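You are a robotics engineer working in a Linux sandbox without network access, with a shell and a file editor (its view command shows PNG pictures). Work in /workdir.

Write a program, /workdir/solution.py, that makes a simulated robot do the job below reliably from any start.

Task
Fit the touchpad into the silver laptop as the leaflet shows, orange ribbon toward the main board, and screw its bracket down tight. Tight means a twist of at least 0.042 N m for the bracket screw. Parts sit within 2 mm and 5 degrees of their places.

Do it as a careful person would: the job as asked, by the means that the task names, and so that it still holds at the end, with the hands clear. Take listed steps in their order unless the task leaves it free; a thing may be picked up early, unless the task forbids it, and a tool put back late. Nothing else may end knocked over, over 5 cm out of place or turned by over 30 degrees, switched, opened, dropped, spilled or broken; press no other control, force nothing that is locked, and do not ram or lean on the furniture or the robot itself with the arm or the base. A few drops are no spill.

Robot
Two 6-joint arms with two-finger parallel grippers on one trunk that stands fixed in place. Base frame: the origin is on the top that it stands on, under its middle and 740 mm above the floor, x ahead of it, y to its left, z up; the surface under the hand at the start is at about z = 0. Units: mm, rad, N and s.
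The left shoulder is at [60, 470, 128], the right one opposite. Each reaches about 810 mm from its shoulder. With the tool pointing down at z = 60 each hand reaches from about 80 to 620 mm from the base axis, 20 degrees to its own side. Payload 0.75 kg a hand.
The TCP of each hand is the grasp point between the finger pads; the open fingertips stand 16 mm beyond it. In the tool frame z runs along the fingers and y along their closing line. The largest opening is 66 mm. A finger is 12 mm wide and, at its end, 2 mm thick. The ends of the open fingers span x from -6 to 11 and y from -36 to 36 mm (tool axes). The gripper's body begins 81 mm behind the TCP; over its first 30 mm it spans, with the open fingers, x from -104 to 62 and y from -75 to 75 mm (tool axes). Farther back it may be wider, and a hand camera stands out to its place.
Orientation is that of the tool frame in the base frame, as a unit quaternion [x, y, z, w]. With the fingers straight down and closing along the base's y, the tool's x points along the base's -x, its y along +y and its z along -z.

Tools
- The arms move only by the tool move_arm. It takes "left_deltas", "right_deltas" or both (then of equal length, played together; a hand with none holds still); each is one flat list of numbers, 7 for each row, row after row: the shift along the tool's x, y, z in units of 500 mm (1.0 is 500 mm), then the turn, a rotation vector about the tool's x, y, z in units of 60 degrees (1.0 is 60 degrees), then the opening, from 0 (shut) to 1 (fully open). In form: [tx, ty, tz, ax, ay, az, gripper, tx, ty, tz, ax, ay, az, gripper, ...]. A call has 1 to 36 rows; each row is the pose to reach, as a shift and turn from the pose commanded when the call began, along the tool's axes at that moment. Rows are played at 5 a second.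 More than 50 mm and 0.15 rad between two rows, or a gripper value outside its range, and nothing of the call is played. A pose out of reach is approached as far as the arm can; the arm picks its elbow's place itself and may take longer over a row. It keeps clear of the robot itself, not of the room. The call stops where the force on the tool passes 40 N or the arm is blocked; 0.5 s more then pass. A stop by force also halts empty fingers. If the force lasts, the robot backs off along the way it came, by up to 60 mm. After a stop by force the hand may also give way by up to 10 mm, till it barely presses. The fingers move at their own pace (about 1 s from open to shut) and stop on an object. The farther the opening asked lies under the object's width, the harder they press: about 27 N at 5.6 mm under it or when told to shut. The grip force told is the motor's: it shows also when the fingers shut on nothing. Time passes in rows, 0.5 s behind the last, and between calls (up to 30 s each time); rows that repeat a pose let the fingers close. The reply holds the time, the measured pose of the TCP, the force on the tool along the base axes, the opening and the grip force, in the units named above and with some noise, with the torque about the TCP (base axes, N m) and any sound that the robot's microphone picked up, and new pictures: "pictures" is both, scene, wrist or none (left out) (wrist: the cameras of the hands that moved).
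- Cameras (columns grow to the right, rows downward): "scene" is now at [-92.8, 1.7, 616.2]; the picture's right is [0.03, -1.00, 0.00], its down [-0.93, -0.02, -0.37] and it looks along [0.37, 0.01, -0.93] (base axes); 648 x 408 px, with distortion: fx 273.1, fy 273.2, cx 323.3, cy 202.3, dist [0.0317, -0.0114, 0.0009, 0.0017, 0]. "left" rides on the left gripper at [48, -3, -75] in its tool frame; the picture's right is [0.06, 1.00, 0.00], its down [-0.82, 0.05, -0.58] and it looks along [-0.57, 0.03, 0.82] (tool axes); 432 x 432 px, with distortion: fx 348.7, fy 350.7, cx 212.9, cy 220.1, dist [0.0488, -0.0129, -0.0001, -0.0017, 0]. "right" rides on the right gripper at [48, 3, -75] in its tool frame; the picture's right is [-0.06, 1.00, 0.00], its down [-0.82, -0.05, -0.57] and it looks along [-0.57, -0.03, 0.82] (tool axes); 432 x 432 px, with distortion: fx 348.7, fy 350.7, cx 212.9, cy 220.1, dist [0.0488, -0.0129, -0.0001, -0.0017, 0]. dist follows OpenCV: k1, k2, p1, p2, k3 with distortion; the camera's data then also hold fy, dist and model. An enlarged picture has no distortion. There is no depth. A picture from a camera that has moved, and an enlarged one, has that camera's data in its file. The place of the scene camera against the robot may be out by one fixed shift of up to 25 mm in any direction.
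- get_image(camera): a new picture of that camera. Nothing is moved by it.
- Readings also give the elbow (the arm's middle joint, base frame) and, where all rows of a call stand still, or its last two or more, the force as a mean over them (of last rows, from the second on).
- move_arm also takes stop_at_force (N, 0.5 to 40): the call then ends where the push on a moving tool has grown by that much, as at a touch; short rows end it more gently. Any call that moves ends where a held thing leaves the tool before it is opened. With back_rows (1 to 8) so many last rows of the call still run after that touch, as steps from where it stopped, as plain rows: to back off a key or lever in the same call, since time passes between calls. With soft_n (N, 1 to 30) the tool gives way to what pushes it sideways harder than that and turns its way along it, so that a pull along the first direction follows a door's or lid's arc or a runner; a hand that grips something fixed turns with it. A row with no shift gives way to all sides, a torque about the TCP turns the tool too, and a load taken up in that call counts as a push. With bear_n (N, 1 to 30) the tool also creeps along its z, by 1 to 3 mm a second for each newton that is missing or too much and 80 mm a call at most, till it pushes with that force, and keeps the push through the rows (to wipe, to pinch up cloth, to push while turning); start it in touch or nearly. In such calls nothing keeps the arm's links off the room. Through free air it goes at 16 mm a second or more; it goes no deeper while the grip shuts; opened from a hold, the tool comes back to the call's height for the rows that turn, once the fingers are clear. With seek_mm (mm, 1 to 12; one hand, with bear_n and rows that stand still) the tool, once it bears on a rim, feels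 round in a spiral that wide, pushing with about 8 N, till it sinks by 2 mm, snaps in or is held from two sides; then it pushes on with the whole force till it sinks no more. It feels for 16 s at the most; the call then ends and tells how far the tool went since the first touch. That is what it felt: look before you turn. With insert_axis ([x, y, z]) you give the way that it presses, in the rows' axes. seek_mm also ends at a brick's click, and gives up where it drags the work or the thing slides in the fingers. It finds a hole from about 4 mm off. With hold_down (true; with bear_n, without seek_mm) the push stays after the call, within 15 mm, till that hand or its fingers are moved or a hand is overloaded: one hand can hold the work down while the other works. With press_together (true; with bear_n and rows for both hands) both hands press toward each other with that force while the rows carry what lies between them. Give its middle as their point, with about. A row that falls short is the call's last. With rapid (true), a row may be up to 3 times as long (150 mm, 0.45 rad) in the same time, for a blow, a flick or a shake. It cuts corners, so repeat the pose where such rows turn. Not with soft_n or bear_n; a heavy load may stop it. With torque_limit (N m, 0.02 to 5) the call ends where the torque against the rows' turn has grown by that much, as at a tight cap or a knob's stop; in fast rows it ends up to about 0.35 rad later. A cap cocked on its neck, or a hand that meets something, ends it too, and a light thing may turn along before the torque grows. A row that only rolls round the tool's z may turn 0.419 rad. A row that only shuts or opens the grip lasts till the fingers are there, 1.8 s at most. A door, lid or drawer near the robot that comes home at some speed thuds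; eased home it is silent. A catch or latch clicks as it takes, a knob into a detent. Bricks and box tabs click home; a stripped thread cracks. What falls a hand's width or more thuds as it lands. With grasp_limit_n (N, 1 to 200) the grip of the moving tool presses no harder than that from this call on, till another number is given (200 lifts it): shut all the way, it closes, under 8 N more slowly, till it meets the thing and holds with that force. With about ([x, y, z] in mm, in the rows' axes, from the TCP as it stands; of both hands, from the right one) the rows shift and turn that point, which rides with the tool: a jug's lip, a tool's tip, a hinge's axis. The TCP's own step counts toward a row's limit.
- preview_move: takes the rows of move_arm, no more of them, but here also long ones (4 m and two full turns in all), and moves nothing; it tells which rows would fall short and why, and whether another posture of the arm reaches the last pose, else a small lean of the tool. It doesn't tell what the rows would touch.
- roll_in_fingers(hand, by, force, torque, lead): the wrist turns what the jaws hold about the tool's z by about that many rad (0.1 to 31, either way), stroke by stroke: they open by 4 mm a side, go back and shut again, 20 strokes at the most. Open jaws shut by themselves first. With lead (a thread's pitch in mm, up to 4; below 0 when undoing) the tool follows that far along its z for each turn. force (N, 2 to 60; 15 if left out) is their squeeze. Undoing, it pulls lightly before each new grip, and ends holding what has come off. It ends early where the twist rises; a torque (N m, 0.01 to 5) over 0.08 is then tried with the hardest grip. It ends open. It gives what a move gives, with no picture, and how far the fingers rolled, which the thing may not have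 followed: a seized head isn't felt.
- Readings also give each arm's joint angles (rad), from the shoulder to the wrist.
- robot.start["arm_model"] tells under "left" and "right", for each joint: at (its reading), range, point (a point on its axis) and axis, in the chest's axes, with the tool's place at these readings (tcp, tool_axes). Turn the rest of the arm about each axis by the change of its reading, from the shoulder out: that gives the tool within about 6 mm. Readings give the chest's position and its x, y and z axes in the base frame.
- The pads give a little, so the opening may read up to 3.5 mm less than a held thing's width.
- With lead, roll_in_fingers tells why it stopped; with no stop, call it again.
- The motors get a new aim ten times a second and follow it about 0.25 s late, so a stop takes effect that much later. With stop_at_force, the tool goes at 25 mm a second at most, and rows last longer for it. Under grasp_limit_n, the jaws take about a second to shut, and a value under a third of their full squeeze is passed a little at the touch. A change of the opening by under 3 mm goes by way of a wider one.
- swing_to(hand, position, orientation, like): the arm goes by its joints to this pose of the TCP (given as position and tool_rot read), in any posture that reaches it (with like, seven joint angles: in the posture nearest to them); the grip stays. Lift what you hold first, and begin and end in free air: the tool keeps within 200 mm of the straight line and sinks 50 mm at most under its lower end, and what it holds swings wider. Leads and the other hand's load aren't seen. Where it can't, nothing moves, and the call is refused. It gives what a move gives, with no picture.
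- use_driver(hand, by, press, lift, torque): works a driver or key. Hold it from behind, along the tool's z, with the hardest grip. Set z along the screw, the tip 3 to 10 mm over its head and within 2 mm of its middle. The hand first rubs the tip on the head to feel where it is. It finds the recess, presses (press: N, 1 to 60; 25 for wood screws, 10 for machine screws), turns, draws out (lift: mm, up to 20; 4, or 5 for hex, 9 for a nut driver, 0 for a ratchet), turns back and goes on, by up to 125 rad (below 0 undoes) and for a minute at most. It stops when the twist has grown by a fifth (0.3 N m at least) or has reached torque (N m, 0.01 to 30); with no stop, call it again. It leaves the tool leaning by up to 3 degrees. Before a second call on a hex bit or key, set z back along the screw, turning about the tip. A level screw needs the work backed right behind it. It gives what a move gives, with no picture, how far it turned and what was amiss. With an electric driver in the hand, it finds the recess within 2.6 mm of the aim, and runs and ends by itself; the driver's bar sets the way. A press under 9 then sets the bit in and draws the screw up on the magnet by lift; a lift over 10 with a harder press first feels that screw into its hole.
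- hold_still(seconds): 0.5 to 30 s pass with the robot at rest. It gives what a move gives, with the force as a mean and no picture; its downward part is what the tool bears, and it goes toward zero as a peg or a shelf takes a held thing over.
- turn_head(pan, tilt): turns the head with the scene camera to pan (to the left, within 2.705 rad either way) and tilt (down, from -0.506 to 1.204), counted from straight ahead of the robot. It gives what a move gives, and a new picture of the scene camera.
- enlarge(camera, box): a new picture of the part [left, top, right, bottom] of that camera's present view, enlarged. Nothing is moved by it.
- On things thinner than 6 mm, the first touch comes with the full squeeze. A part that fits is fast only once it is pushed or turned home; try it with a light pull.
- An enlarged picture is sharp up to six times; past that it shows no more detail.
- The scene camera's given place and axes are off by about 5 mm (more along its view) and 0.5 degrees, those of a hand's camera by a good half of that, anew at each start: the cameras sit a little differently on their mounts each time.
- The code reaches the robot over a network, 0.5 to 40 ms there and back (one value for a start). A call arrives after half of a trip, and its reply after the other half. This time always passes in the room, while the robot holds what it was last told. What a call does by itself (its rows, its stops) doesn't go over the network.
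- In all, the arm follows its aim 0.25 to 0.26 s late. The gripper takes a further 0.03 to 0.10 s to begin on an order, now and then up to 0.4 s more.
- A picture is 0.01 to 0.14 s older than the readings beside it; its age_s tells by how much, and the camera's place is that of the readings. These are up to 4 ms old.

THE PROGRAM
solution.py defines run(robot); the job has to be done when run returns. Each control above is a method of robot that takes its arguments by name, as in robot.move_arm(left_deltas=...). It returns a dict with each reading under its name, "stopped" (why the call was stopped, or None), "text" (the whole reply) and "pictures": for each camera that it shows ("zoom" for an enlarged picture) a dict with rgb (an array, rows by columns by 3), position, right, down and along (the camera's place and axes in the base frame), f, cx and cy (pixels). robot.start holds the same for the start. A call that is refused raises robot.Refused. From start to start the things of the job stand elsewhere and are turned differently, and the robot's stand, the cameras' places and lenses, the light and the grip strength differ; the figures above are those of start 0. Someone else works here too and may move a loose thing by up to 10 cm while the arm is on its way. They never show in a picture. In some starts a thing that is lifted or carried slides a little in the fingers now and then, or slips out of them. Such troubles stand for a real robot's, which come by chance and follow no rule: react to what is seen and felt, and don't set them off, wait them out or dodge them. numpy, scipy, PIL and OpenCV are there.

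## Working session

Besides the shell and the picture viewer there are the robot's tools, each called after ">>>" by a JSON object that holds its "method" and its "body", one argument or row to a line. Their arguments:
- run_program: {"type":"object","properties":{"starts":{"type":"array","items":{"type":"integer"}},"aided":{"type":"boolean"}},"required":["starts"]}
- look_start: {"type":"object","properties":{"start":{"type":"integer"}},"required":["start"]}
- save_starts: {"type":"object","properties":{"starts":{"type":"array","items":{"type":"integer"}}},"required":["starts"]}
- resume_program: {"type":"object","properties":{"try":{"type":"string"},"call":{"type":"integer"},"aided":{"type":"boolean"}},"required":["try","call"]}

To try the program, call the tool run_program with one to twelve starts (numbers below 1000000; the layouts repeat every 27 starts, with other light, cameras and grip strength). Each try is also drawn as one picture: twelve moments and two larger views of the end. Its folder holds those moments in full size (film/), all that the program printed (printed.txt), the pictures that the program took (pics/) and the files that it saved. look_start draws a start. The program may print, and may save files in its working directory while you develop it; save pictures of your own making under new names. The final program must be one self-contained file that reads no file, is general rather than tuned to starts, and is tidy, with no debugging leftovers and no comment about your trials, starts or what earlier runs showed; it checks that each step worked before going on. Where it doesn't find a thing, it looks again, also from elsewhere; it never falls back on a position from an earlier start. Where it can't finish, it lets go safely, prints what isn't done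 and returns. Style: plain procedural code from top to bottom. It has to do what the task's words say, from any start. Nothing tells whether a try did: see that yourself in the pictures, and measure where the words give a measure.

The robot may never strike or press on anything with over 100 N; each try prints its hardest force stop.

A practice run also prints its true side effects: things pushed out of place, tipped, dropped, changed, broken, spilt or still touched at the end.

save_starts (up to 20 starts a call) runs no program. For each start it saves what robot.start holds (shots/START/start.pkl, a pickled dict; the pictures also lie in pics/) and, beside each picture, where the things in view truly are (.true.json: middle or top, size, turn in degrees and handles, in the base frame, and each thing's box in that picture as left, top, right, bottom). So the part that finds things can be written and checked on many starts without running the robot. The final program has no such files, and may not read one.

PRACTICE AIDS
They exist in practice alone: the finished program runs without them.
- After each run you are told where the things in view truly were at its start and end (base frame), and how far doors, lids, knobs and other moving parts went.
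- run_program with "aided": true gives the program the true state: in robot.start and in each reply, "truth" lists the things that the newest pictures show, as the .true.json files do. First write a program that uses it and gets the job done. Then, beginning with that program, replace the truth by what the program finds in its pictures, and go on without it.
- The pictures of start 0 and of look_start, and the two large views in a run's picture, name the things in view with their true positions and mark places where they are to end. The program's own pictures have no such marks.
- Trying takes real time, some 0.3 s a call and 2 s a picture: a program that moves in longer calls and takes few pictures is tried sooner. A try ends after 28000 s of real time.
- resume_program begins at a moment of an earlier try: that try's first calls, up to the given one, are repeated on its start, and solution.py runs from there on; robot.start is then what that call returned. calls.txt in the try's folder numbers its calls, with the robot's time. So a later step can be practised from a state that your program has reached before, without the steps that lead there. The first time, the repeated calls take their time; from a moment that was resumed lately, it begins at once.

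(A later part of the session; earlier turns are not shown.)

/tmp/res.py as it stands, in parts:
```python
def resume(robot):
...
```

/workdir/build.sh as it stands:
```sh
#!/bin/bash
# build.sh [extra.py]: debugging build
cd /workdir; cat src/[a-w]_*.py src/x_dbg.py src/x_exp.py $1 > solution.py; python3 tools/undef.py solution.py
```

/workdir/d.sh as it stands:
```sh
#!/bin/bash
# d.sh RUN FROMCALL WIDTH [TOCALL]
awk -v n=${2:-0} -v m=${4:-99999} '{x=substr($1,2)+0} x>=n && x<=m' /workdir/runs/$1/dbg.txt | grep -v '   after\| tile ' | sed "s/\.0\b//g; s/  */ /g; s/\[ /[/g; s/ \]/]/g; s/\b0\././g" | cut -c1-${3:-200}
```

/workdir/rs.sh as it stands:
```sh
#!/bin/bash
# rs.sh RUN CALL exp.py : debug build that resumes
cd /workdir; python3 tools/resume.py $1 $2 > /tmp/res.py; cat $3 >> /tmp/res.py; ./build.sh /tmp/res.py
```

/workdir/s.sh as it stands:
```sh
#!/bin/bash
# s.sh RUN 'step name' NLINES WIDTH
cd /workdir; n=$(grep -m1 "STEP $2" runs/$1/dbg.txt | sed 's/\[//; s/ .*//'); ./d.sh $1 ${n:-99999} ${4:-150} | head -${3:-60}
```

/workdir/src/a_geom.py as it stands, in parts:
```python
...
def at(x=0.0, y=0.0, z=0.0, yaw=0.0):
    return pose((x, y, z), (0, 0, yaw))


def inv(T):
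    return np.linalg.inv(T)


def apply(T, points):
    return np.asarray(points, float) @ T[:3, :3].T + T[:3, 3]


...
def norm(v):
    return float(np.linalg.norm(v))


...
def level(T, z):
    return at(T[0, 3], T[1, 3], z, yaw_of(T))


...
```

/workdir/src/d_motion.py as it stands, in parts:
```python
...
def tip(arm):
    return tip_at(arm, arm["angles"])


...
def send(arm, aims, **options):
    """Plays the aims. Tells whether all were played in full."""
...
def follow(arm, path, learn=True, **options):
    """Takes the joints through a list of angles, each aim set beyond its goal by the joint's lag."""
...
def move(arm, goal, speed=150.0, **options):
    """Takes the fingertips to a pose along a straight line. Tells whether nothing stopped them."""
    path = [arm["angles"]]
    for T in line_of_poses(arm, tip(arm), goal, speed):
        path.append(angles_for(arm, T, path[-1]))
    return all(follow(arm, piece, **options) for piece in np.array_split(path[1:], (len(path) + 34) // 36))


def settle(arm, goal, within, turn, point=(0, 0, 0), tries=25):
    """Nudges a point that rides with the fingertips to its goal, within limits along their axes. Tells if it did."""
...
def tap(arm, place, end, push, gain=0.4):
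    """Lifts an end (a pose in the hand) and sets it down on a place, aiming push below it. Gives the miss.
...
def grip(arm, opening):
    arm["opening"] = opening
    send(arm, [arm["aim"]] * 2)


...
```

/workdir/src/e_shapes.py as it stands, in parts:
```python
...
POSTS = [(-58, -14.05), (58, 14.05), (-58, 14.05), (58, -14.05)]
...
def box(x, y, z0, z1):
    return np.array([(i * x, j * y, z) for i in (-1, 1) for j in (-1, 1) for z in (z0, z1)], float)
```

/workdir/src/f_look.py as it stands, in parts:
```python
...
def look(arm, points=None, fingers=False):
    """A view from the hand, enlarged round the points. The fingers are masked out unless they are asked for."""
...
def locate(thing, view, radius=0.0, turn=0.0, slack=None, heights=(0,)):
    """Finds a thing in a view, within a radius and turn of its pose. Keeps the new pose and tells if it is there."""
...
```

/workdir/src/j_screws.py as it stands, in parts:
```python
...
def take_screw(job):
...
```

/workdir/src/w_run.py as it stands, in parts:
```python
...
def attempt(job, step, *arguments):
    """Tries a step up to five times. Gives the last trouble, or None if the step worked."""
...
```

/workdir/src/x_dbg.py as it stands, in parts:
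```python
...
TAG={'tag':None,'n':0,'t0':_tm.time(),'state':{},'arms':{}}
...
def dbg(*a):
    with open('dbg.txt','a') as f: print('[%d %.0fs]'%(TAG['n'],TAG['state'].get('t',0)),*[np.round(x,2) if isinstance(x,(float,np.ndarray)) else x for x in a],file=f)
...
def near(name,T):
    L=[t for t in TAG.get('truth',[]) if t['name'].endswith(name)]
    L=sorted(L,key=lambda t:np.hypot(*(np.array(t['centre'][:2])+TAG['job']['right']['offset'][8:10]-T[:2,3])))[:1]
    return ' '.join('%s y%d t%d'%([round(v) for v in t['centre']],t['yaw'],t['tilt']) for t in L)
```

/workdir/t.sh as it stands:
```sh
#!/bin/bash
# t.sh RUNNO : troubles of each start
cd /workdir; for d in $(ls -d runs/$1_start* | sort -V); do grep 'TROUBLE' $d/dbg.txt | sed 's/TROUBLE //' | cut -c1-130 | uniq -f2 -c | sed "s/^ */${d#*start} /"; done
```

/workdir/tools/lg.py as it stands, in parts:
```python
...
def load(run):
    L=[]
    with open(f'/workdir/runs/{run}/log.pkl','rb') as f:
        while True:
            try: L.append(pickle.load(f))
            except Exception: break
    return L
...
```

>>> {"method": "run_program", "body": {
  "starts": [4,10,11,16,17,18,19,20,22,23,24,25],
  "aided": true
}}

```text
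start 4: the program ran to its end; ended at 293 s after 244 calls; force stops 0; side effects: none; picture: runs/057_start4/film.png
truly, at the start (base frame, mm): green touchpad middle [283.0, 310.0, 14.0], turned -96.0 degrees; touchpad bracket middle [194.0, 324.0, 16.0], turned -101.0 degrees; small screwdriver middle [214.0, -189.0, 76.0], turned -78.0 degrees; leaflet middle [457.0, -34.0, 133.0], turned -91.0 degrees; silver laptop middle [208.0, 30.0, 10.0], turned -90.0 degrees; screwdriver stand middle [213.0, -188.0, 23.0], turned -78.0 degrees; parts board middle [238.0, 317.0, 6.0], turned -99.0 degrees; screw rack middle [101.0, -243.0, 7.0], turned -65.0 degrees; mug middle [520.0, 430.0, 48.0], turned 60.0 degrees; duct tape middle [530.0, -390.0, 24.0], turned -90.0 degrees
truly, at the end (base frame, mm): green touchpad middle [139.0, 29.0, 11.0], turned -90.0 degrees; touchpad bracket middle [139.0, 29.0, 18.0], turned -90.0 degrees; bracket screw middle [122.0, 88.0, 19.0], turned 176.0 degrees; small screwdriver middle [214.0, -189.0, 76.0], turned -78.0 degrees; parts board middle [238.0, 317.0, 6.0], turned -99.0 degrees; screwdriver stand middle [213.0, -188.0, 23.0], turned -78.0 degrees; screw rack middle [101.0, -243.0, 7.0], turned -65.0 degrees; mug middle [520.0, 430.0, 48.0], turned 60.0 degrees; blue drive carton middle [250.0, -560.0, 9.0], turned -95.0 degrees; duct tape middle [530.0, -390.0, 24.0], turned -90.0 degrees; leaflet middle [457.0, -34.0, 133.0], turned -91.0 degrees; silver laptop middle [208.0, 29.0, 10.0], turned -90.0 degrees; green memory carton middle [110.0, -570.0, 9.0], turned -86.0 degrees
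Stopped, because a screw does not stand upright in its hole. Not done: check screw 1, set screw 2, check screw 2, set screw 3, check screw 3, set screw 4, check screw 4, tighten screw 1, tighten screw 2, tighten screw 3, tighten screw 4, put the screwdriver back, take the hands clear.

start 10: the program ran to its end; ended at 1023 s after 692 calls; force stops 0; side effects: none; picture: runs/057_start10/film.png
truly, at the start (base frame, mm): green touchpad middle [184.0, 296.0, 14.0], turned -89.0 degrees; touchpad bracket middle [94.0, 298.0, 16.0], turned -94.0 degrees; leaflet middle [446.0, 51.0, 133.0], turned -91.0 degrees; small screwdriver middle [206.0, -233.0, 76.0], turned -70.0 degrees; silver laptop middle [208.0, 30.0, 10.0], turned -90.0 degrees; screwdriver stand middle [205.0, -233.0, 23.0], turned -70.0 degrees; parts board middle [139.0, 297.0, 6.0], turned -92.0 degrees; mug middle [520.0, 430.0, 48.0], turned 60.0 degrees; screw rack middle [40.0, -134.0, 7.0], turned -97.0 degrees; duct tape middle [530.0, -390.0, 24.0], turned -90.0 degrees
truly, at the end (base frame, mm): green touchpad middle [139.0, 28.0, 11.0], turned -90.0 degrees; touchpad bracket middle [139.0, 28.0, 18.0], turned -90.0 degrees; small screwdriver middle [207.0, -232.0, 76.0], turned -69.0 degrees; screwdriver stand middle [205.0, -233.0, 23.0], turned -70.0 degrees; parts board middle [139.0, 297.0, 6.0], turned -92.0 degrees; mug middle [520.0, 430.0, 48.0], turned 60.0 degrees; leaflet middle [446.0, 51.0, 133.0], turned -91.0 degrees; duct tape middle [530.0, -390.0, 24.0], turned -90.0 degrees; blue drive carton middle [250.0, -560.0, 9.0], turned -95.0 degrees; silver laptop middle [208.0, 29.0, 10.0], turned -90.0 degrees; screw rack middle [40.0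, -133.0, 7.0], turned -97.0 degrees; green memory carton middle [110.0, -570.0, 9.0], turned -86.0 degrees
The touchpad and its bracket are in, and the four screws are tight.

start 11: the program ran to its end; ended at 577 s after 415 calls; force stops 0; side effects: none; picture: runs/057_start11/film.png
truly, at the start (base frame, mm): green touchpad middle [280.0, 360.0, 14.0], turned -52.0 degrees; touchpad bracket middle [206.0, 308.0, 16.0], turned -57.0 degrees; small screwdriver middle [305.0, -241.0, 76.0], turned -86.0 degrees; leaflet middle [468.0, -51.0, 133.0], turned -87.0 degrees; screwdriver stand middle [304.0, -240.0, 23.0], turned -86.0 degrees; silver laptop middle [208.0, 30.0, 10.0], turned -90.0 degrees; parts board middle [243.0, 334.0, 6.0], turned -55.0 degrees; screw rack middle [22.0, -252.0, 7.0], turned -63.0 degrees; duct tape middle [530.0, -390.0, 24.0], turned -90.0 degrees; mug middle [520.0, 430.0, 48.0], turned 60.0 degrees
truly, at the end (base frame, mm): green touchpad middle [139.0, 29.0, 11.0], turned -90.0 degrees; touchpad bracket middle [140.0, 29.0, 18.0], turned -90.0 degrees; bracket screw middle [7.0, -241.0, 14.0], turned -81.0 degrees; small screwdriver middle [305.0, -241.0, 76.0], turned -86.0 degrees; screwdriver stand middle [304.0, -240.0, 23.0], turned -86.0 degrees; parts board middle [243.0, 334.0, 6.0], turned -55.0 degrees; mug middle [520.0, 430.0, 48.0], turned 60.0 degrees; leaflet middle [468.0, -51.0, 133.0], turned -87.0 degrees; duct tape middle [530.0, -390.0, 24.0], turned -90.0 degrees; blue drive carton middle [250.0, -560.0, 9.0], turned -95.0 degrees; screw rack middle [10.0, -257.0, 7.0], turned -78.0 degrees; silver laptop middle [208.0, 29.0, 10.0], turned -90.0 degrees; green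 memory carton middle [110.0, -570.0, 9.0], turned -86.0 degrees
truly, parts that move: flat brown box left front ear turns from 90 (shut) to 0 (open) degrees: -0 at the start, -0 to -0 on the way, -0 at the end
Stopped, because the screw did not go into its hole. Not done: set screw 2, check screw 2, set screw 3, check screw 3, set screw 4, check screw 4, tighten screw 1, tighten screw 2, tighten screw 3, tighten screw 4, put the screwdriver back, take the hands clear.

start 16: the program ran to its end; ended at 1032 s after 693 calls; force stops 1, the hardest at 40 N; side effects: none; picture: runs/057_start16/film.png
truly, at the start (base frame, mm): green touchpad middle [251.0, 326.0, 14.0], turned -73.0 degrees; touchpad bracket middle [164.0, 304.0, 16.0], turned -78.0 degrees; small screwdriver middle [303.0, -205.0, 76.0], turned -81.0 degrees; screwdriver stand middle [302.0, -204.0, 23.0], turned -81.0 degrees; duct tape middle [530.0, -390.0, 24.0], turned -90.0 degrees; silver laptop middle [208.0, 30.0, 10.0], turned -90.0 degrees; leaflet middle [485.0, 39.0, 133.0], turned -85.0 degrees; screw rack middle [171.0, -243.0, 7.0], turned -85.0 degrees; parts board middle [207.0, 315.0, 6.0], turned -76.0 degrees; blue drive carton middle [250.0, -560.0, 9.0], turned -95.0 degrees
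truly, at the end (base frame, mm): green touchpad middle [139.0, 30.0, 11.0], turned -90.0 degrees; touchpad bracket middle [139.0, 30.0, 18.0], turned -90.0 degrees; small screwdriver middle [302.0, -204.0, 76.0], turned -82.0 degrees; screwdriver stand middle [302.0, -204.0, 23.0], turned -81.0 degrees; parts board middle [207.0, 315.0, 6.0], turned -76.0 degrees; screw rack middle [171.0, -244.0, 7.0], turned -85.0 degrees; mug middle [520.0, 430.0, 48.0], turned 60.0 degrees; duct tape middle [530.0, -390.0, 24.0], turned -90.0 degrees; leaflet middle [485.0, 39.0, 133.0], turned -85.0 degrees; blue drive carton middle [250.0, -560.0, 9.0], turned -95.0 degrees; silver laptop middle [208.0, 30.0, 10.0], turned -90.0 degrees; green memory carton middle [110.0, -570.0, 9.0], turned -86.0 degrees
truly, parts that move: flat brown box left side turns from 90 (shut) to 0 (open) degrees: 0 at the start, 0 to 0 on the way, 0 at the end; flat brown box left back ear turns from 90 (shut) to 0 (open) degrees: 0 at the start, 0 to 0 on the way, 0 at the end; flat brown box left front ear turns from 90 (shut) to 0 (open) degrees: -0 at the start, -0 to -0 on the way, -0 at the end
The touchpad and its bracket are in, and the four screws are tight.

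start 17: the program ran to its end; ended at 478 s after 513 calls; force stops 2, the hardest at 50 N; side effects: none; picture: runs/057_start17/film.png
truly, at the start (base frame, mm): green touchpad middle [162.0, 310.0, 14.0], turned -83.0 degrees; touchpad bracket middle [72.0, 303.0, 16.0], turned -88.0 degrees; leaflet middle [454.0, 59.0, 133.0], turned -91.0 degrees; small screwdriver middle [317.0, -268.0, 76.0], turned -66.0 degrees; silver laptop middle [208.0, 30.0, 10.0], turned -90.0 degrees; screwdriver stand middle [316.0, -268.0, 23.0], turned -66.0 degrees; mug middle [520.0, 430.0, 48.0], turned 60.0 degrees; parts board middle [117.0, 306.0, 6.0], turned -86.0 degrees; screw rack middle [28.0, -129.0, 7.0], turned -117.0 degrees; duct tape middle [530.0, -390.0, 24.0], turned -90.0 degrees
truly, at the end (base frame, mm): green touchpad middle [139.0, 30.0, 11.0], turned -90.0 degrees; touchpad bracket middle [139.0, 30.0, 18.0], turned -90.0 degrees; bracket screw middle [35.0, -114.0, 14.0], turned -116.0 degrees; bracket screw middle [20.0, -143.0, 15.0], turned -117.0 degrees; bracket screw middle [6.0, -171.0, 14.0], turned -116.0 degrees; small screwdriver middle [317.0, -268.0, 76.0], turned -66.0 degrees; screwdriver stand middle [316.0, -268.0, 23.0], turned -66.0 degrees; mug middle [520.0, 430.0, 48.0], turned 60.0 degrees; parts board middle [117.0, 306.0, 6.0], turned -86.0 degrees; leaflet middle [454.0, 59.0, 133.0], turned -91.0 degrees; duct tape middle [530.0, -390.0, 24.0], turned -90.0 degrees; blue drive carton middle [250.0, -560.0, 9.0], turned -95.0 degrees; silver laptop middle [208.0, 30.0, 10.0], turned -90.0 degrees; screw rack middle [28.0, -128.0, 7.0], turned -116.0 degrees; green memory carton middle [110.0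, -570.0, 9.0], turned -86.0 degrees
Stopped, because the fingers did not get hold of the screw. Not done: set screw 1, check screw 1, set screw 2, check screw 2, set screw 3, check screw 3, set screw 4, check screw 4, tighten screw 1, tighten screw 2, tighten screw 3, tighten screw 4, put the screwdriver back, take the hands clear.

start 18: the program ran to its end; ended at 1154 s after 775 calls; force stops 0; side effects: none; picture: runs/057_start18/film.png
truly, at the start (base frame, mm): green touchpad middle [254.0, 337.0, 14.0], turned -74.0 degrees; touchpad bracket middle [166.0, 318.0, 16.0], turned -79.0 degrees; small screwdriver middle [299.0, -267.0, 76.0], turned -97.0 degrees; leaflet middle [492.0, -45.0, 133.0], turned -87.0 degrees; screwdriver stand middle [298.0, -266.0, 23.0], turned -97.0 degrees; screw rack middle [175.0, -215.0, 7.0], turned -95.0 degrees; silver laptop middle [208.0, 30.0, 10.0], turned -90.0 degrees; parts board middle [210.0, 327.0, 6.0], turned -77.0 degrees; duct tape middle [530.0, -390.0, 24.0], turned -90.0 degrees; mug middle [520.0, 430.0, 48.0], turned 60.0 degrees
truly, at the end (base frame, mm): green touchpad middle [139.0, 30.0, 11.0], turned -90.0 degrees; touchpad bracket middle [139.0, 30.0, 18.0], turned -90.0 degrees; small screwdriver middle [297.0, -266.0, 76.0], turned -91.0 degrees; screwdriver stand middle [297.0, -267.0, 23.0], turned -97.0 degrees; parts board middle [210.0, 327.0, 6.0], turned -77.0 degrees; screw rack middle [175.0, -214.0, 7.0], turned -96.0 degrees; mug middle [520.0, 430.0, 48.0], turned 60.0 degrees; duct tape middle [530.0, -390.0, 24.0], turned -90.0 degrees; leaflet middle [492.0, -45.0, 133.0], turned -87.0 degrees; blue drive carton middle [250.0, -560.0,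 9.0], turned -95.0 degrees; silver laptop middle [208.0, 30.0, 10.0], turned -90.0 degrees; green memory carton middle [110.0, -570.0, 9.0], turned -86.0 degrees
truly, parts that move: flat brown box left side turns from 90 (shut) to 0 (open) degrees: 0 at the start, 0 to 0 on the way, 0 at the end; flat brown box left back ear turns from 90 (shut) to 0 (open) degrees: 0 at the start, 0 to 0 on the way, 0 at the end; flat brown box left lid wing turns from 90 (shut) to 0 (open) degrees: 0 at the start, 0 to 0 on the way, 0 at the end
The touchpad and its bracket are in, and the four screws are tight.

start 19: the program ran to its end; ended at 1064 s after 714 calls; force stops 0; side effects: none; picture: runs/057_start19/film.png
truly, at the start (base frame, mm): green touchpad middle [227.0, 295.0, 14.0], turned -87.0 degrees; touchpad bracket middle [137.0, 295.0, 16.0], turned -92.0 degrees; small screwdriver middle [197.0, -251.0, 76.0], turned -95.0 degrees; silver laptop middle [208.0, 30.0, 10.0], turned -90.0 degrees; leaflet middle [482.0, 33.0, 133.0], turned -92.0 degrees; screwdriver stand middle [197.0, -250.0, 23.0], turned -95.0 degrees; duct tape middle [530.0, -390.0, 24.0], turned -90.0 degrees; parts board middle [182.0, 295.0, 6.0], turned -90.0 degrees; blue drive carton middle [250.0, -560.0, 9.0], turned -95.0 degrees; screw rack middle [10.0, -238.0, 7.0], turned -78.0 degrees; green memory carton middle [110.0, -570.0, 9.0], turned -86.0 degrees
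truly, at the end (base frame, mm): green touchpad middle [143.0, 40.0, 11.0], turned -91.0 degrees; touchpad bracket middle [144.0, 40.0, 18.0], turned -91.0 degrees; small screwdriver middle [197.0, -250.0, 76.0], turned -93.0 degrees; screwdriver stand middle [196.0, -250.0, 23.0], turned -95.0 degrees; parts board middle [182.0, 295.0, 6.0], turned -90.0 degrees; mug middle [520.0, 430.0, 48.0], turned 60.0 degrees; duct tape middle [530.0, -390.0, 24.0], turned -90.0 degrees; leaflet middle [482.0, 33.0, 133.0], turned -92.0 degrees; blue drive carton middle [250.0, -560.0, 9.0], turned -95.0 degrees; silver laptop middle [213.0, 39.0, 10.0], turned -91.0 degrees; screw rack middle [11.0, -237.0, 7.0], turned -78.0 degrees; green memory carton middle [110.0, -570.0, 9.0], turned -86.0 degrees
truly, parts that move: flat brown box left side turns from 90 (shut) to 0 (open) degrees: 0 at the start, 0 to 0 on the way, 0 at the end
The touchpad and its bracket are in, and the four screws are tight.

start 20: the program ran to its end; ended at 1088 s after 752 calls; force stops 0; side effects: none; picture: runs/057_start20/film.png
truly, at the start (base frame, mm): green touchpad middle [302.0, 369.0, 14.0], turned -59.0 degrees; touchpad bracket middle [223.0, 327.0, 16.0], turned -64.0 degrees; small screwdriver middle [226.0, -237.0, 76.0], turned -93.0 degrees; leaflet middle [497.0, -32.0, 133.0], turned -82.0 degrees; silver laptop middle [208.0, 30.0, 10.0], turned -90.0 degrees; screwdriver stand middle [225.0, -236.0, 23.0], turned -93.0 degrees; parts board middle [262.0, 348.0, 6.0], turned -62.0 degrees; screw rack middle [95.0, -285.0, 7.0], turned -81.0 degrees; duct tape middle [530.0, -390.0, 24.0], turned -90.0 degrees; mug middle [520.0, 430.0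, 48.0], turned 60.0 degrees
truly, at the end (base frame, mm): green touchpad middle [139.0, 28.0, 11.0], turned -90.0 degrees; touchpad bracket middle [139.0, 28.0, 18.0], turned -90.0 degrees; small screwdriver middle [226.0, -235.0, 76.0], turned -96.0 degrees; parts board middle [262.0, 348.0, 6.0], turned -62.0 degrees; screwdriver stand middle [225.0, -236.0, 23.0], turned -93.0 degrees; mug middle [520.0, 430.0, 48.0], turned 60.0 degrees; screw rack middle [96.0, -285.0, 7.0], turned -81.0 degrees; duct tape middle [530.0, -390.0, 24.0], turned -90.0 degrees; leaflet middle [497.0, -32.0, 133.0], turned -82.0 degrees; blue drive carton middle [250.0, -560.0, 9.0], turned -95.0 degrees; silver laptop middle [208.0, 29.0, 10.0], turned -90.0 degrees; green memory carton middle [110.0, -570.0, 9.0], turned -86.0 degrees
truly, parts that move: flat brown box left lid wing turns from 90 (shut) to 0 (open) degrees: 0 at the start, 0 to 0 on the way, 0 at the end
The touchpad and its bracket are in, and the four screws are tight.

start 22: the program ran to its end; ended at 1042 s after 730 calls; force stops 0; side effects: none; picture: runs/057_start22/film.png
truly, at the start (base frame, mm): green touchpad middle [108.0, 329.0, 14.0], turned -85.0 degrees; touchpad bracket middle [18.0, 325.0, 16.0], turned -90.0 degrees; small screwdriver middle [354.0, -252.0, 76.0], turned -102.0 degrees; leaflet middle [493.0, 64.0, 133.0], turned -80.0 degrees; silver laptop middle [208.0, 30.0, 10.0], turned -90.0 degrees; screwdriver stand middle [354.0, -251.0, 23.0], turned -102.0 degrees; screw rack middle [172.0, -268.0, 7.0], turned -93.0 degrees; duct tape middle [530.0, -390.0, 24.0], turned -90.0 degrees; blue drive carton middle [250.0, -560.0, 9.0], turned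 -95.0 degrees; mug middle [520.0, 430.0, 48.0], turned 60.0 degrees; parts board middle [63.0, 327.0, 6.0], turned -88.0 degrees
truly, at the end (base frame, mm): green touchpad middle [139.0, 31.0, 11.0], turned -90.0 degrees; touchpad bracket middle [139.0, 31.0, 18.0], turned -90.0 degrees; small screwdriver middle [354.0, -251.0, 76.0], turned -99.0 degrees; screwdriver stand middle [353.0, -251.0, 23.0], turned -102.0 degrees; screw rack middle [174.0, -269.0, 7.0], turned -93.0 degrees; mug middle [520.0, 430.0, 48.0], turned 60.0 degrees; duct tape middle [530.0, -390.0, 24.0], turned -90.0 degrees; leaflet middle [493.0, 64.0, 133.0], turned -80.0 degrees; parts board middle [63.0, 327.0, 6.0], turned -88.0 degrees; blue drive carton middle [250.0, -560.0, 9.0], turned -95.0 degrees; silver laptop middle [208.0, 31.0, 10.0], turned -90.0 degrees; green memory carton middle [110.0, -570.0, 9.0], turned -86.0 degrees
truly, parts that move: flat brown box left lid wing turns from 90 (shut) to 0 (open) degrees: 0 at the start, 0 to 0 on the way, 0 at the end
The touchpad and its bracket are in, and the four screws are tight.

start 23: the program ran to its end; ended at 1270 s after 821 calls; force stops 0; side effects: none; picture: runs/057_start23/film.png
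truly, at the start (base frame, mm): green touchpad middle [282.0, 303.0, 14.0], turned -87.0 degrees; touchpad bracket middle [192.0, 303.0, 16.0], turned -92.0 degrees; leaflet middle [483.0, 10.0, 133.0], turned -101.0 degrees; small screwdriver middle [231.0, -229.0, 76.0], turned -64.0 degrees; silver laptop middle [208.0, 30.0, 10.0], turned -90.0 degrees; screwdriver stand middle [230.0, -229.0, 23.0], turned -64.0 degrees; parts board middle [237.0, 303.0, 6.0], turned -90.0 degrees; screw rack middle [104.0, -273.0, 7.0], turned -91.0 degrees; duct tape middle [530.0, -390.0, 24.0], turned -90.0 degrees
truly, at the end (base frame, mm): green touchpad middle [136.0, 19.0, 11.0], turned -88.0 degrees; touchpad bracket middle [135.0, 18.0, 18.0], turned -88.0 degrees; small screwdriver middle [231.0, -228.0, 76.0], turned -63.0 degrees; parts board middle [237.0, 303.0, 6.0], turned -90.0 degrees; screwdriver stand middle [230.0, -229.0, 23.0], turned -64.0 degrees; screw rack middle [103.0, -272.0, 7.0], turned -91.0 degrees; mug middle [520.0, 430.0, 48.0], turned 60.0 degrees; duct tape middle [530.0, -390.0, 24.0], turned -90.0 degrees; blue drive carton middle [250.0, -560.0, 9.0], turned -95.0 degrees; silver laptop middle [204.0, 21.0, 10.0], turned -88.0 degrees; leaflet middle [483.0, 10.0, 133.0], turned -101.0 degrees; green memory carton middle [110.0, -570.0, 9.0], turned -86.0 degrees
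truly, parts that move: flat brown box left side turns from 90 (shut) to 0 (open) degrees: 0 at the start, 0 to 0 on the way, 0 at the end; flat brown box left front ear turns from 90 (shut) to 0 (open) degrees: -0 at the start, -0 to -0 on the way, -0 at the end; flat brown box left back ear turns from 90 (shut) to 0 (open) degrees: 0 at the start, 0 to 0 on the way, 0 at the end
The touchpad and its bracket are in, and the four screws are tight.

start 24: the program ran to its end; ended at 1052 s after 711 calls; force stops 0; side effects: none; picture: runs/057_start24/film.png
truly, at the start (base frame, mm): green touchpad middle [194.0, 298.0, 14.0], turned -90.0 degrees; touchpad bracket middle [104.0, 303.0, 16.0], turned -95.0 degrees; leaflet middle [457.0, 62.0, 133.0], turned -85.0 degrees; small screwdriver middle [217.0, -280.0, 76.0], turned -77.0 degrees; screwdriver stand middle [216.0, -279.0, 23.0], turned -77.0 degrees; silver laptop middle [208.0, 30.0, 10.0], turned -90.0 degrees; duct tape middle [530.0, -390.0, 24.0], turned -90.0 degrees; screw rack middle [66.0, -240.0, 7.0], turned -92.0 degrees; parts board middle [149.0, 300.0, 6.0], turned -93.0 degrees; blue drive carton middle [250.0, -560.0, 9.0], turned -95.0 degrees; mug middle [520.0, 430.0, 48.0], turned 60.0 degrees
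truly, at the end (base frame, mm): green touchpad middle [139.0, 30.0, 11.0], turned -90.0 degrees; touchpad bracket middle [139.0, 30.0, 18.0], turned -90.0 degrees; small screwdriver middle [216.0, -278.0, 76.0], turned -79.0 degrees; screwdriver stand middle [216.0, -279.0, 23.0], turned -77.0 degrees; parts board middle [149.0, 300.0, 6.0], turned -93.0 degrees; mug middle [520.0, 430.0, 48.0], turned 60.0 degrees; leaflet middle [457.0, 62.0, 133.0], turned -85.0 degrees; duct tape middle [530.0, -390.0, 24.0], turned -90.0 degrees; screw rack middle [67.0, -239.0, 7.0], turned -92.0 degrees; blue drive carton middle [250.0, -560.0, 9.0], turned -95.0 degrees; silver laptop middle [208.0, 30.0, 10.0], turned -90.0 degrees; green memory carton middle [110.0, -570.0, 9.0], turned -86.0 degrees
truly, parts that move: flat brown box left side turns from 90 (shut) to 0 (open) degrees: 0 at the start, 0 to 0 on the way, 0 at the end; flat brown box left back ear turns from 90 (shut) to 0 (open) degrees: 0 at the start, 0 to 0 on the way, 0 at the end; flat brown box left lid wing turns from 90 (shut) to 0 (open) degrees: 0 at the start, 0 to 0 on the way, 0 at the end
The touchpad and its bracket are in, and the four screws are tight.

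start 25: the program ran to its end; ended at 718 s after 459 calls; force stops 0; side effects: none; picture: runs/057_start25/film.png
truly, at the start (base frame, mm): green touchpad middle [250.0, 337.0, 14.0], turned -79.0 degrees; touchpad bracket middle [161.0, 324.0, 16.0], turned -84.0 degrees; leaflet middle [489.0, 103.0, 133.0], turned -100.0 degrees; small screwdriver middle [191.0, -212.0, 76.0], turned -111.0 degrees; silver laptop middle [208.0, 30.0, 10.0], turned -90.0 degrees; screwdriver stand middle [190.0, -211.0, 23.0], turned -111.0 degrees; duct tape middle [530.0, -390.0, 24.0], turned -90.0 degrees; screw rack middle [83.0, -272.0, 7.0], turned -71.0 degrees; parts board middle [205.0, 331.0, 6.0], turned -82.0 degrees; blue drive carton middle [250.0, -560.0, 9.0], turned -95.0 degrees; mug middle [520.0, 430.0, 48.0], turned 60.0 degrees; green memory carton middle [110.0, -570.0, 9.0], turned -86.0 degrees
truly, at the end (base frame, mm): green touchpad middle [133.0, 29.0, 11.0], turned -91.0 degrees; touchpad bracket middle [132.0, 28.0, 18.0], turned -92.0 degrees; bracket screw middle [74.0, -322.0, 14.0], turned -121.0 degrees; small screwdriver middle [191.0, -212.0, 76.0], turned -111.0 degrees; parts board middle [205.0, 331.0, 6.0], turned -82.0 degrees; screwdriver stand middle [190.0, -211.0, 23.0], turned -111.0 degrees; mug middle [520.0, 430.0, 48.0], turned 60.0 degrees; leaflet middle [489.0, 103.0, 133.0], turned -100.0 degrees; screw rack middle [79.0, -274.0, 7.0], turned -96.0 degrees; duct tape middle [530.0, -390.0, 24.0], turned -90.0 degrees; blue drive carton middle [250.0, -560.0, 9.0], turned -95.0 degrees; silver laptop middle [202.0, 28.0, 10.0], turned -91.0 degrees; green memory carton middle [110.0,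 -570.0, 9.0], turned -86.0 degrees
truly, parts that move: flat brown box left side turns from 90 (shut) to 0 (open) degrees: 0 at the start, 0 to 0 on the way, 0 at the end; flat brown box left back ear turns from 90 (shut) to 0 (open) degrees: 0 at the start, 0 to 0 on the way, 0 at the end
Stopped, because the screw's thread did not catch. Not done: set screw 4, check screw 4, tighten screw 1, tighten screw 2, tighten screw 3, tighten screw 4, put the screwdriver back, take the hands clear.
```

```bash
cd /workdir; ./t.sh 057; cat > p.sh <<'E'
#!/bin/bash
# p.sh RUNNO : pinches
cd /workdir; for d in $(ls -d runs/$1_start* | sort -V); do echo -n "${d#*start}: "; grep "pinch\|unsettled\|rolled" $d/dbg.txt | sed 's/^\[[0-9]* [0-9]*s\]//; s/[][]/ /g' | awk '{ if($1=="pinch") printf "%s,%.1f,%.1f %s ", $2,$4,$5,$NF; else if($1=="unsettled") printf "u"; else printf "(%.1f %s) | ", $4,$NF}' | cut -c1-330; done
E
chmod +x p.sh; ./p.sh 057
```

```text
4 2 [197 207s] set_screw the screw's thread did not catch
4 5 [229 279s] check_screw a screw does not stand upright in its hole
11 5 [293 317s] set_screw the screw did not go into its hole
17 2 [222 197s] set_screw the fingers did not get hold of the screw
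17 1 [330 297s] set_screw the hand's camera did not see what it expected at the screw rack
17 2 [415 383s] set_screw the fingers did not get hold of the screw
18 1 [85 71s] fit_part the bracket slipped out of the fingers
20 3 [277 344s] set_screw the hand's camera did not see what it expected at the screw rack
23 2 [174 179s] set_screw the screw's thread did not catch
23 1 [374 492s] set_screw the hand's camera did not see what it expected at the bracket
25 3 [341 435s] set_screw the screw's thread did not catch
25 1 [421 624s] set_screw the screw did not go into its hole
25 1 [449 694s] set_screw the screw's thread did not catch
4: u5.7,0.2,0.1 t0 (-1.0 t2) | (-0.8 t1) | (-2.4 t1) | 
10: 5.7,0.1,-0.1 t0 (-2.9 t0) | 5.7,0.2,-0.1 t0 (-3.1 t0) | 5.7,0.1,0.1 t0 (-2.4 t0) | 5.7,-0.1,-0.1 t0 (-2.8 t0) | 
11: 7.8,-0.1,0.2 t0 5.8,0.6,0.1 t0 u5.8,-0.0,-0.0 t2 (-2.7 t0) | 6.0,-0.1,-0.2 t24 
16: 5.8,1.3,-0.2 t26 5.8,0.2,0.1 t16 (-3.1 t0) | 5.8,0.4,0.1 t4 (-2.6 t0) | 5.8,-0.2,-0.2 t1 (-2.1 t0) | 5.8,0.1,0.2 t8 (-2.6 t0) | 
17: 0.0,0.1,-0.2 t0 0.0,-0.2,-0.2 t0 0.0,0.2,0.5 t0 0.0,-0.4,-0.4 t0 0.0,0.5,-0.5 t0 0.0,0.1,1.0 t0 0.0,1.0,-0.8 t0 0.0,-0.1,-0.1 t0 0.0,-0.1,0.2 t35 0.0,-0.0,-0.1 t35 0.0,-0.1,0.3 t35 0.0,-0.1,-0.0 t35 0.0,0.1,0.2 t35 0.0,0.4,-0.2 t35 0.0,-0.3,-0.5 t35 0.0,0.8,-0.1 t35 0.0,0.2,-0.3 t0 0.0,0.1,-0.0 t0 0.0,-0.0,-0.4 t0 0.0,-0.2,0.1 t
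18: 5.8,-0.2,-0.1 t0 (-2.8 t0) | 5.8,-0.3,-1.1 t0 5.8,0.1,-1.1 t0 5.8,0.4,-0.1 t1 (-2.9 t0) | 5.8,0.6,0.2 t0 5.5,0.4,0.0 t6 (-3.2 t0) | 5.5,-0.1,0.1 t9 (-2.8 t0) | 
19: 5.9,0.4,-0.2 t1 (-3.3 t0) | 5.9,-0.3,0.1 t1 (-3.1 t0) | 5.9,-0.1,0.1 t1 (-3.4 t0) | 5.9,-0.8,-0.5 t0 5.9,-0.7,0.2 t0 5.9,0.2,-0.1 t8 (-2.7 t0) | 
20: 5.5,0.3,-0.2 t1 (-2.9 t0) | 5.5,0.6,0.0 t0 5.5,0.1,-0.1 t9 (-2.5 t0) | 5.5,0.7,-0.8 t12 5.5,-0.4,-0.0 t3 (-2.8 t0) | 5.5,0.1,-0.5 t6 5.5,-0.1,0.1 t7 (-3.1 t0) | 
22: 5.8,-0.2,0.1 t0 (-2.7 t0) | 5.8,-0.5,-0.1 t4 5.8,0.0,-0.7 t0 5.4,-0.2,-0.0 t2 (-2.8 t0) | 5.8,0.1,-0.7 t0 5.8,-0.1,-0.1 t0 (-2.6 t0) | 5.8,-3.1,0.3 t34 5.8,0.7,0.2 t20 5.8,-0.0,-0.2 t14 (-2.5 t0) | 
23: 5.9,0.4,-0.5 t1 5.5,-0.2,-0.2 t12 (-1.9 t0) | (-3.1 t0) | 5.9,-0.3,-0.0 t0 (-3.1 t0) | 5.7,-0.7,-0.2 t0 5.5,0.1,0.1 t5 (-2.8 t0) | 5.9,0.4,-0.6 t21 5.9,0.7,0.3 t19 5.9,0.4,-0.1 t20 (-1.7 t17) | (-2.7 t0) | 
24: 5.7,-0.2,-0.3 t6 (-3.2 t0) | 5.7,-0.1,0.0 t1 (-2.6 t0) | 5.7,0.1,0.0 t1 (-2.6 t0) | 5.7,-0.1,-0.8 t14 5.7,-0.1,-0.1 t10 (-3.1 t0) | 
25: u5.9,-0.0,-0.2 t16 (-2.6 t0) | 7.8,0.1,0.5 t0 5.7,-0.0,-0.2 t1 (-2.9 t0) | 5.9,-0.1,0.1 t25 (-2.9 t0) | 5.7,-0.1,0.0 t18 (-0.7 t2) | (-0.6 t2) | (-0.9 t2) | (-0.6 t1) | 
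```

```bash
cd /workdir; ./s.sh 057_start17 'set screw 1' 22 150; echo; ./s.sh 057_start25 'set screw 4' 34 130; python3 -m tools.racktilt 057
```

```text
[132 110s] locate laptop .66 .9 [-.09 .08 .07 -.07 .09 -.2] @ [114.8 18.81 9.37]
[132 110s] STEP set screw 1 205
[135 110s] grasp screw rack [-4.62 -152.15 14.35] -.14 0
[139 114s] locate screw rack .59 1 [2.84 -1.33 1.03 .14 -.04 .13] @ [5.82 -141.04 10.03]
[142 116s] locate screw rack .22 .92 [-1.65 .18 .35 -.15 -.63 .14] @ [4.17 -140.86 10.38]
[142 116s] locate screw's head .71 .94 [-.02 -.01 .01 -. -. -.] @ [-3.09 -155.3 19.11]
[143 117s] STOP ["right hand out of reach, approached as far as the arm can: row 3 (row 3: the arm would meet the robot's body; short by 8 mm and 0 ra
[143 117s] tap -4 [.07 -7.39 15.05] 0 .28
[144 118s] STOP ["right hand out of reach, approached as far as the arm can: row 3 (row 3: the arm would meet the robot's body; short by 18 mm and .01
[144 118s] tap -4 [-.13 -6.12 15.89] 1.2 .32
[145 119s] STOP ["right hand out of reach, approached as far as the arm can: row 3 (row 3: the arm would meet the robot's body; short by 22 mm and .03
[145 119s] tap -4 [-.17 -4.86 16.98] 2.4 .38
[146 120s] STOP ["right hand out of reach, approached as far as the arm can: row 3 (row 3: the arm would meet the robot's body; short by 30 mm and .01
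[146 120s] tap -4 [.01 -4.05 16.72] 1.4 .69
[147 122s] STOP ["right hand out of reach, approached as far as the arm can: row 3 (row 3: the arm would meet the robot's body; short by 34 mm and .01
[147 122s] tap 1 [1.26 -3.43 15.34] 1.1 .53
[148 123s] STOP ["right hand out of reach, approached as far as the arm can: row 3 (row 3: the arm would meet the robot's body; short by 33 mm and .03
[148 123s] tap -13.74 [1.3 -3. 14.62] .8 .76
[149 124s] STOP ["right hand out of reach, approached as far as the arm can: row 1 (row 1: the arm would meet the robot's body; short by 6 mm and .017
[149 124s] tap -13.02 [1.39 -3.55 14.55] .7 .62
[150 126s] STOP ['stops so far: 1, the hardest at 44 N', 'stopped in row 9 (right hand): the force on the tool passed its limit at 44 N (the readings 
[150 126s] tap -1.5 [-.28 13.15 -16.06] 4.3 4

[291 341s] locate bracket .22 .83 [-2.11 -.31 -.22 -.08 -.08 -2.08] @ [129.31 10.05 14.38]
[291 341s] locate screw's head .78 .95 [-.55 1.43 .01 -. -. -.] @ [144.7 68.99 20.31]
[291 341s] STARTED [-.55 1.43] [153, 87, 17] y-115 t0
[291 341s] STEP set screw 4 541
[292 341s] grasp screw rack [66.67 -338.46 14.27] -.01 0
[300 350s] locate screw rack .83 .95 [2.35 -.71 .07 -.12 -.05 -1.31] @ [72.86 -293.03 9.04]
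[303 352s] locate screw rack .23 .68 [-1.31 .26 -.4 .02 -.04 .22] @ [71.55 -292.76 8.64]
[303 352s] locate screw's head .64 .64 [-.97 -.67 . -. . .] @ [65.72 -341.48 17.47]
[304 355s] tap -4 [.66 .22 3.95] 3.5 .1
[305 357s] tap 1 [.55 -.53 -.] 10.2 .1
[306 359s] tap 1.6 [.25 -.01 -.22] 15.1 .12
[307 362s] tap -1.5 [.22 -.38 1.27] 3.3 .26
[315 368s] pinch 5.7 [-.02 -.09 .01] [73, -322, 14] y-96 t18
[322 380s] locate screw 1 .96 [-.52 -1.02 .01 . . -.] @ [108.95 -55.22 37.05]
[322 380s] held [.91 .02 -3.46] [117, -35, 33] y62 t18
[322 380s] locate hole .74 .94 [1.71 -.77 -. . -. -.] @ [115.08 -48.23 14.6]
[323 382s] tap -4 [-.98 -.34 3.87] 3.2 .14
[324 385s] tap 1 [-.47 .12 -.05] 6.1 .3
[325 387s] tap 1.65 [.23 -.26 -.05] 6.1 .21
[326 389s] tap 1.9 [-.39 .48 -.33] 7.1 .46
[327 392s] tap 1.9 [1.24 .11 -.5] 9.5 .24
[328 394s] tap 1.9 [1.13 .01 -.57] 9.3 .02
[329 396s] tap 1.9 [.75 -.28 -.49] 7.9 .23
[330 399s] tap 1.9 [1.08 .23 -.53] 8.5 .56
[331 401s] tap 1.9 [.1 .36 -.62] 5.9 .5
[332 403s] tap 1.9 [-.05 -.63 -.43] 7.7 .55
[333 406s] tap 1.9 [-.42 .24 -.46] 7 .73
[334 408s] tap 1.9 [-1.39 -.5 -.44] 7 .59
[335 410s] tap 1.9 [-.15 -.28 -.34] 6.6 .42
[336 412s] tap 1.9 [-1.24 .74 -.34] 7 .49
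[337 415s] tap 1.9 [-.57 -.54 -.42] 7 .29
[338 417s] tap 1.9 [.38 .54 -.43] 8.2 .41
[339 419s] tap 1.9 [-1.12 .1 -.71] 5.7 .38
[339 419s] sunk [-.15 -.11 -.71] [124, -28, 19] y63 t1
10 
11 172:t14@35,-1,2w8 246:t180@35,17,71w40 263:t24@3,1,2w6 409:t34@2,1,1w6 410:t21@1,2,2w18
16 158:t26@2,-2,1w6 168:t16@2,-2,1w6 210:t10@31,-14,1w6 211:t0@28,-16,12w6
17 239:t35@11,2,4w18
18 337:t9@3,4,4w6
19 
20 200:t9@3,3,1w6 241:t12@5,2,2w6 246:t3@4,2,2w6
22 317:t34@9,1,0w6 318:t23@10,-4,0w17 331:t14@10,-0,1w6
23 162:t12@0,3,3w6 312:t21@2,5,3w6
24 284:t14@6,-8,2w6
25 170:t16@3,-5,2w6 207:t23@37,-3,1w8 241:t17@37,8,73w40
4 
```

```bash
cd /workdir; cat > tools/pinchmove.py <<'E'
from tools.vz import *
import sys
R=[]
for d in sorted(glob.glob(f'runs/{sys.argv[1]}_start*')):
    if d.endswith('17'): continue
    L=load(d[5:]); idx={l['n']:i for i,l in enumerate(L)}
    for line_ in open(d+'/dbg.txt'):
        if '] pinch' in line_:
            i=idx[int(line_[1:].split()[0])]
            T=[tip(L[i+k]['arms']['right']) for k in (-2,-1,0,1)]
            dd=[apply(inv(a),b[:3,3]) for a,b in zip(T,T[1:])]
            R.append(np.r_[dd[1],dd[2]])
            if norm(dd[2])>.55: print(d[14:],L[i]['n'],np.round(dd[1],1),np.round(dd[2],1),np.round((L[i+1]['arms']['right']['angles']-L[i]['arms']['right']['angles'])*1000).astype(int),line_.split()[-1])
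R=np.array(R); print(len(R),np.percentile(abs(R[:,3:]),[25,50,75,90],axis=0).round(2)); print(np.corrcoef(R.T)[:3,3:].round(2))
E
python3 -m tools.pinchmove 057
```

```text
10 144 [-0.1  0.  -0.1] [-1.   0.1 -0.3] [ 0 -1  1  0 -6  0] t0
11 181 [0.1 0.  0.1] [0.1 0.8 0.2] [ 4  1  0 -2  0  6] t0
11 218 [-0.2  0.1  0.2] [-0.7 -0.2 -0. ] [ 0  3 -4 -2  3  0] t2
16 158 [0.3 0.4 0.1] [-0.2  1.3 -0.4] [ 4 -1  0  0  0  0] t26
16 210 [-0.   0.2 -0.1] [ 0.3  0.6 -0.1] [ 1  1 -1  2  4 -1] t4
16 282 [-0.6  0.   0.1] [ 0.8 -0.1  0.3] [ 0  2 -1  0  4  0] t8
18 209 [ 0.5  0.2 -0.3] [-0.6 -0.1 -1. ] [ 1 -4  1 -3 -2  3] t0
18 214 [-0.7 -0.2 -0.9] [-0.9  0.3 -1.2] [ 2 -4  0 -2 -2  2] t0
18 227 [-0.2 -0.5  0.1] [ 0.1  0.6 -0. ] [ 0  1 -1  3  2 -2] t1
18 275 [0.2 0.  1. ] [-0.4  0.7  0.2] [ 1  2 -1  3  0  0] t0
19 155 [-1.5 -0.2 -0.3] [-0.3  0.4 -0.2] [ 0  0 -1  3  0 -3] t1
19 282 [ 0.9 -0.1  2.4] [-1.4 -0.7 -0.5] [-1  1 -4 -4  0  3] t0
19 291 [ 0.1 -0.2 -0.4] [ 0.1 -0.7  0.2] [ 0  0  1 -4 -2  4] t0
19 295 [-0.9 -0.5  1.4] [-0.8  0.4  0. ] [-2  0  0  6 -4 -6] t8
20 241 [-0.2  0.2 -0.2] [-0.8  0.8 -0.8] [ 8 -5  0 -3  0 12] t12
20 246 [-0.3 -0.4  0.3] [-0.4 -0.5  0.1] [-3  4 -2  0  0  0] t3
20 321 [0.  0.1 0. ] [-0.3  0.2 -0.6] [ 0 -3  1  1 -1 -1] t6
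22 216 [-0.2 -0.  -0.6] [ 0.6  0.1 -0.8] [ 0 -6  3  0 -1  0] t0
22 258 [-0.1  0.2 -0.3] [-0.2  0.2 -0.5] [ 1 -2  0  0  0 -5] t0
22 317 [ 0.1 -0.9  2. ] [ 0.  -2.9  0.1] [-9  1 -1 -6  0  3] t34
22 327 [-0.1  0.5 -0. ] [0.1 0.5 0.2] [ 3  0  0 -1  0  6] t20
23 156 [-0.   0.2 -0.3] [-0.3  0.3 -0.6] [ -2  -1  -2   4   3 -14] t1
23 255 [ 0.1 -0.2  0.1] [ 0.5 -0.5  0. ] [-2 -1  1 -1  1 -2] t0
23 316 [ 0.8 -0.1  1.1] [0.  0.6 0.2] [ 0  2 -1  3  0 -1] t19
23 335 [1.4 0.5 0.5] [0.7 0.3 0.1] [3 1 0 0 3 2] t20
24 284 [-0.7  0.1 -0.5] [-0.6 -0.1 -0.8] [ 0 -4 -1  0  0  0] t14
25 215 [-1.1  0.1 -0.4] [-0.6  0.  -0.2] [ 0  0 -1  0 -1  0] t1
61 [[0.11 0.05 0.1 ]
 [0.24 0.18 0.16]
 [0.43 0.42 0.3 ]
 [0.74 0.66 0.56]]
[[ 0.3  -0.1   0.25]
 [ 0.16  0.42 -0.04]
 [-0.14 -0.34  0.37]]
```

```bash
cd /workdir; cat > exp/pinch2.py <<'E'
def pinch(arm, screw, grasp):
    job=TAG['job']; head=job['head']; rng=np.random.default_rng(TAG['n'])
    z=screw['pose'][2,3]
    tl=lambda: int(near('screw',tip(arm)).split('t')[-1])
    for k in range(22):
        op=rng.choice([11,18]); cen=int(rng.random()<0.6); dz=rng.uniform(0,1.2); dy=rng.uniform(-.7,.7); lim=rng.choice([200,200,5])
        goal=screw['pose']@grasp@at(0,dy,-dz)
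        arm['opening']=16
        tap(arm,goal,at(),-1.5,0)
        arm['opening']=op
        if not settle(arm,goal,(1,.4,.25),0.02): continue
        view=look(arm,apply(screw['pose'],box(12,12,0,0)),fingers=True)
        head['pose']=screw['pose']
        if not locate(head,view,3): dbg('X lost'); break
        d=apply(inv(screw['pose']@grasp),head['pose'][:3,3])-apply(inv(screw['pose']@grasp),screw['pose'][:3,3])
        screw['pose']=level(head['pose'],z); g=screw['pose']@grasp
        m0=apply(inv(g),tip(arm)[:3,3]); t0=tl()
        arm['opening']=0
        if cen: follow(arm,[arm['angles']]*2,learn=False,grasp_limit_n=float(lim))
        else: send(arm,[arm['aim']]*2,grasp_limit_n=float(lim))
        ta=tl(); wa=arm['width']
        if lim<100: send(arm,[arm['aim']]*2,grasp_limit_n=200)
        m1=apply(inv(g),tip(arm)[:3,3]); t1=tl(); w=arm['width']
        grip(arm,16); t2=tl()
        dbg('X',op,cen,lim,*m0,*m1,wa,w,t0,ta,t1,t2,*d[:2])
        if t2>8: break
    move(arm,at(z=14)@tip(arm),30)
def set_screw(job,post): take_screw(job)
def run(robot):
    job=resume(robot)
    for p in POSTS: attempt(job,set_screw,p)
E
grep "STEP set screw 1" runs/057_start2[035]/dbg.txt; n=$(grep "STEP set screw 1" runs/057_start25/dbg.txt | sed 's/\[//; s/ .*//'); ./rs.sh 057_start25 $n exp/pinch2.py
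```

```text
runs/057_start20/dbg.txt:[127 112s] STEP set screw 1 210
runs/057_start23/dbg.txt:[139 115s] STEP set screw 1 217
runs/057_start25/dbg.txt:[128 109s] STEP set screw 1 204
```

>>> {"method": "resume_program", "body": {
  "try": "057_start25",
  "call": 128,
  "aided": true
}}

```text
start 25: the program ran to its end; ended at 473 s after 356 calls; force stops 0; side effects: none; picture: runs/058_start25/film.png
truly, at the start (base frame, mm): green touchpad middle [250.0, 337.0, 14.0], turned -79.0 degrees; touchpad bracket middle [161.0, 324.0, 16.0], turned -84.0 degrees; leaflet middle [489.0, 103.0, 133.0], turned -100.0 degrees; small screwdriver middle [191.0, -212.0, 76.0], turned -111.0 degrees; silver laptop middle [208.0, 30.0, 10.0], turned -90.0 degrees; screwdriver stand middle [190.0, -211.0, 23.0], turned -111.0 degrees; duct tape middle [530.0, -390.0, 24.0], turned -90.0 degrees; screw rack middle [83.0, -272.0, 7.0], turned -71.0 degrees; parts board middle [205.0, 331.0, 6.0], turned -82.0 degrees; blue drive carton middle [250.0, -560.0, 9.0], turned -95.0 degrees; mug middle [520.0, 430.0, 48.0], turned 60.0 degrees; green memory carton middle [110.0, -570.0, 9.0], turned -86.0 degrees
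truly, at the end (base frame, mm): green touchpad middle [139.0, 30.0, 11.0], turned -90.0 degrees; touchpad bracket middle [139.0, 30.0, 18.0], turned -90.0 degrees; bracket screw middle [100.0, -316.0, 14.0], turned -69.0 degrees; screw rack middle [85.0, -271.0, 7.0], turned -72.0 degrees; screwdriver stand middle [190.0, -211.0, 23.0], turned -111.0 degrees; small screwdriver middle [191.0, -212.0, 76.0], turned -111.0 degrees; green memory carton middle [110.0, -570.0, 9.0], turned -86.0 degrees; parts board middle [205.0, 331.0, 6.0], turned -82.0 degrees; blue drive carton middle [250.0, -560.0, 9.0], turned -95.0 degrees; mug middle [520.0, 430.0, 48.0], turned 60.0 degrees; leaflet middle [489.0, 103.0, 133.0], turned -100.0 degrees; silver laptop middle [208.0, 30.0, 10.0], turned -90.0 degrees; duct tape middle [530.0, -390.0, 24.0], turned -90.0 degrees
truly, parts that move: flat brown box left front ear turns from 90 (shut) to 0 (open) degrees: -0 at the start, -0 to -0 on the way, -0 at the end; flat brown box left side turns from 90 (shut) to 0 (open) degrees: 0 at the start, 0 to 0 on the way, 0 at the end; flat brown box left back ear turns from 90 (shut) to 0 (open) degrees: 0 at the start, 0 to 0 on the way, 0 at the end
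```

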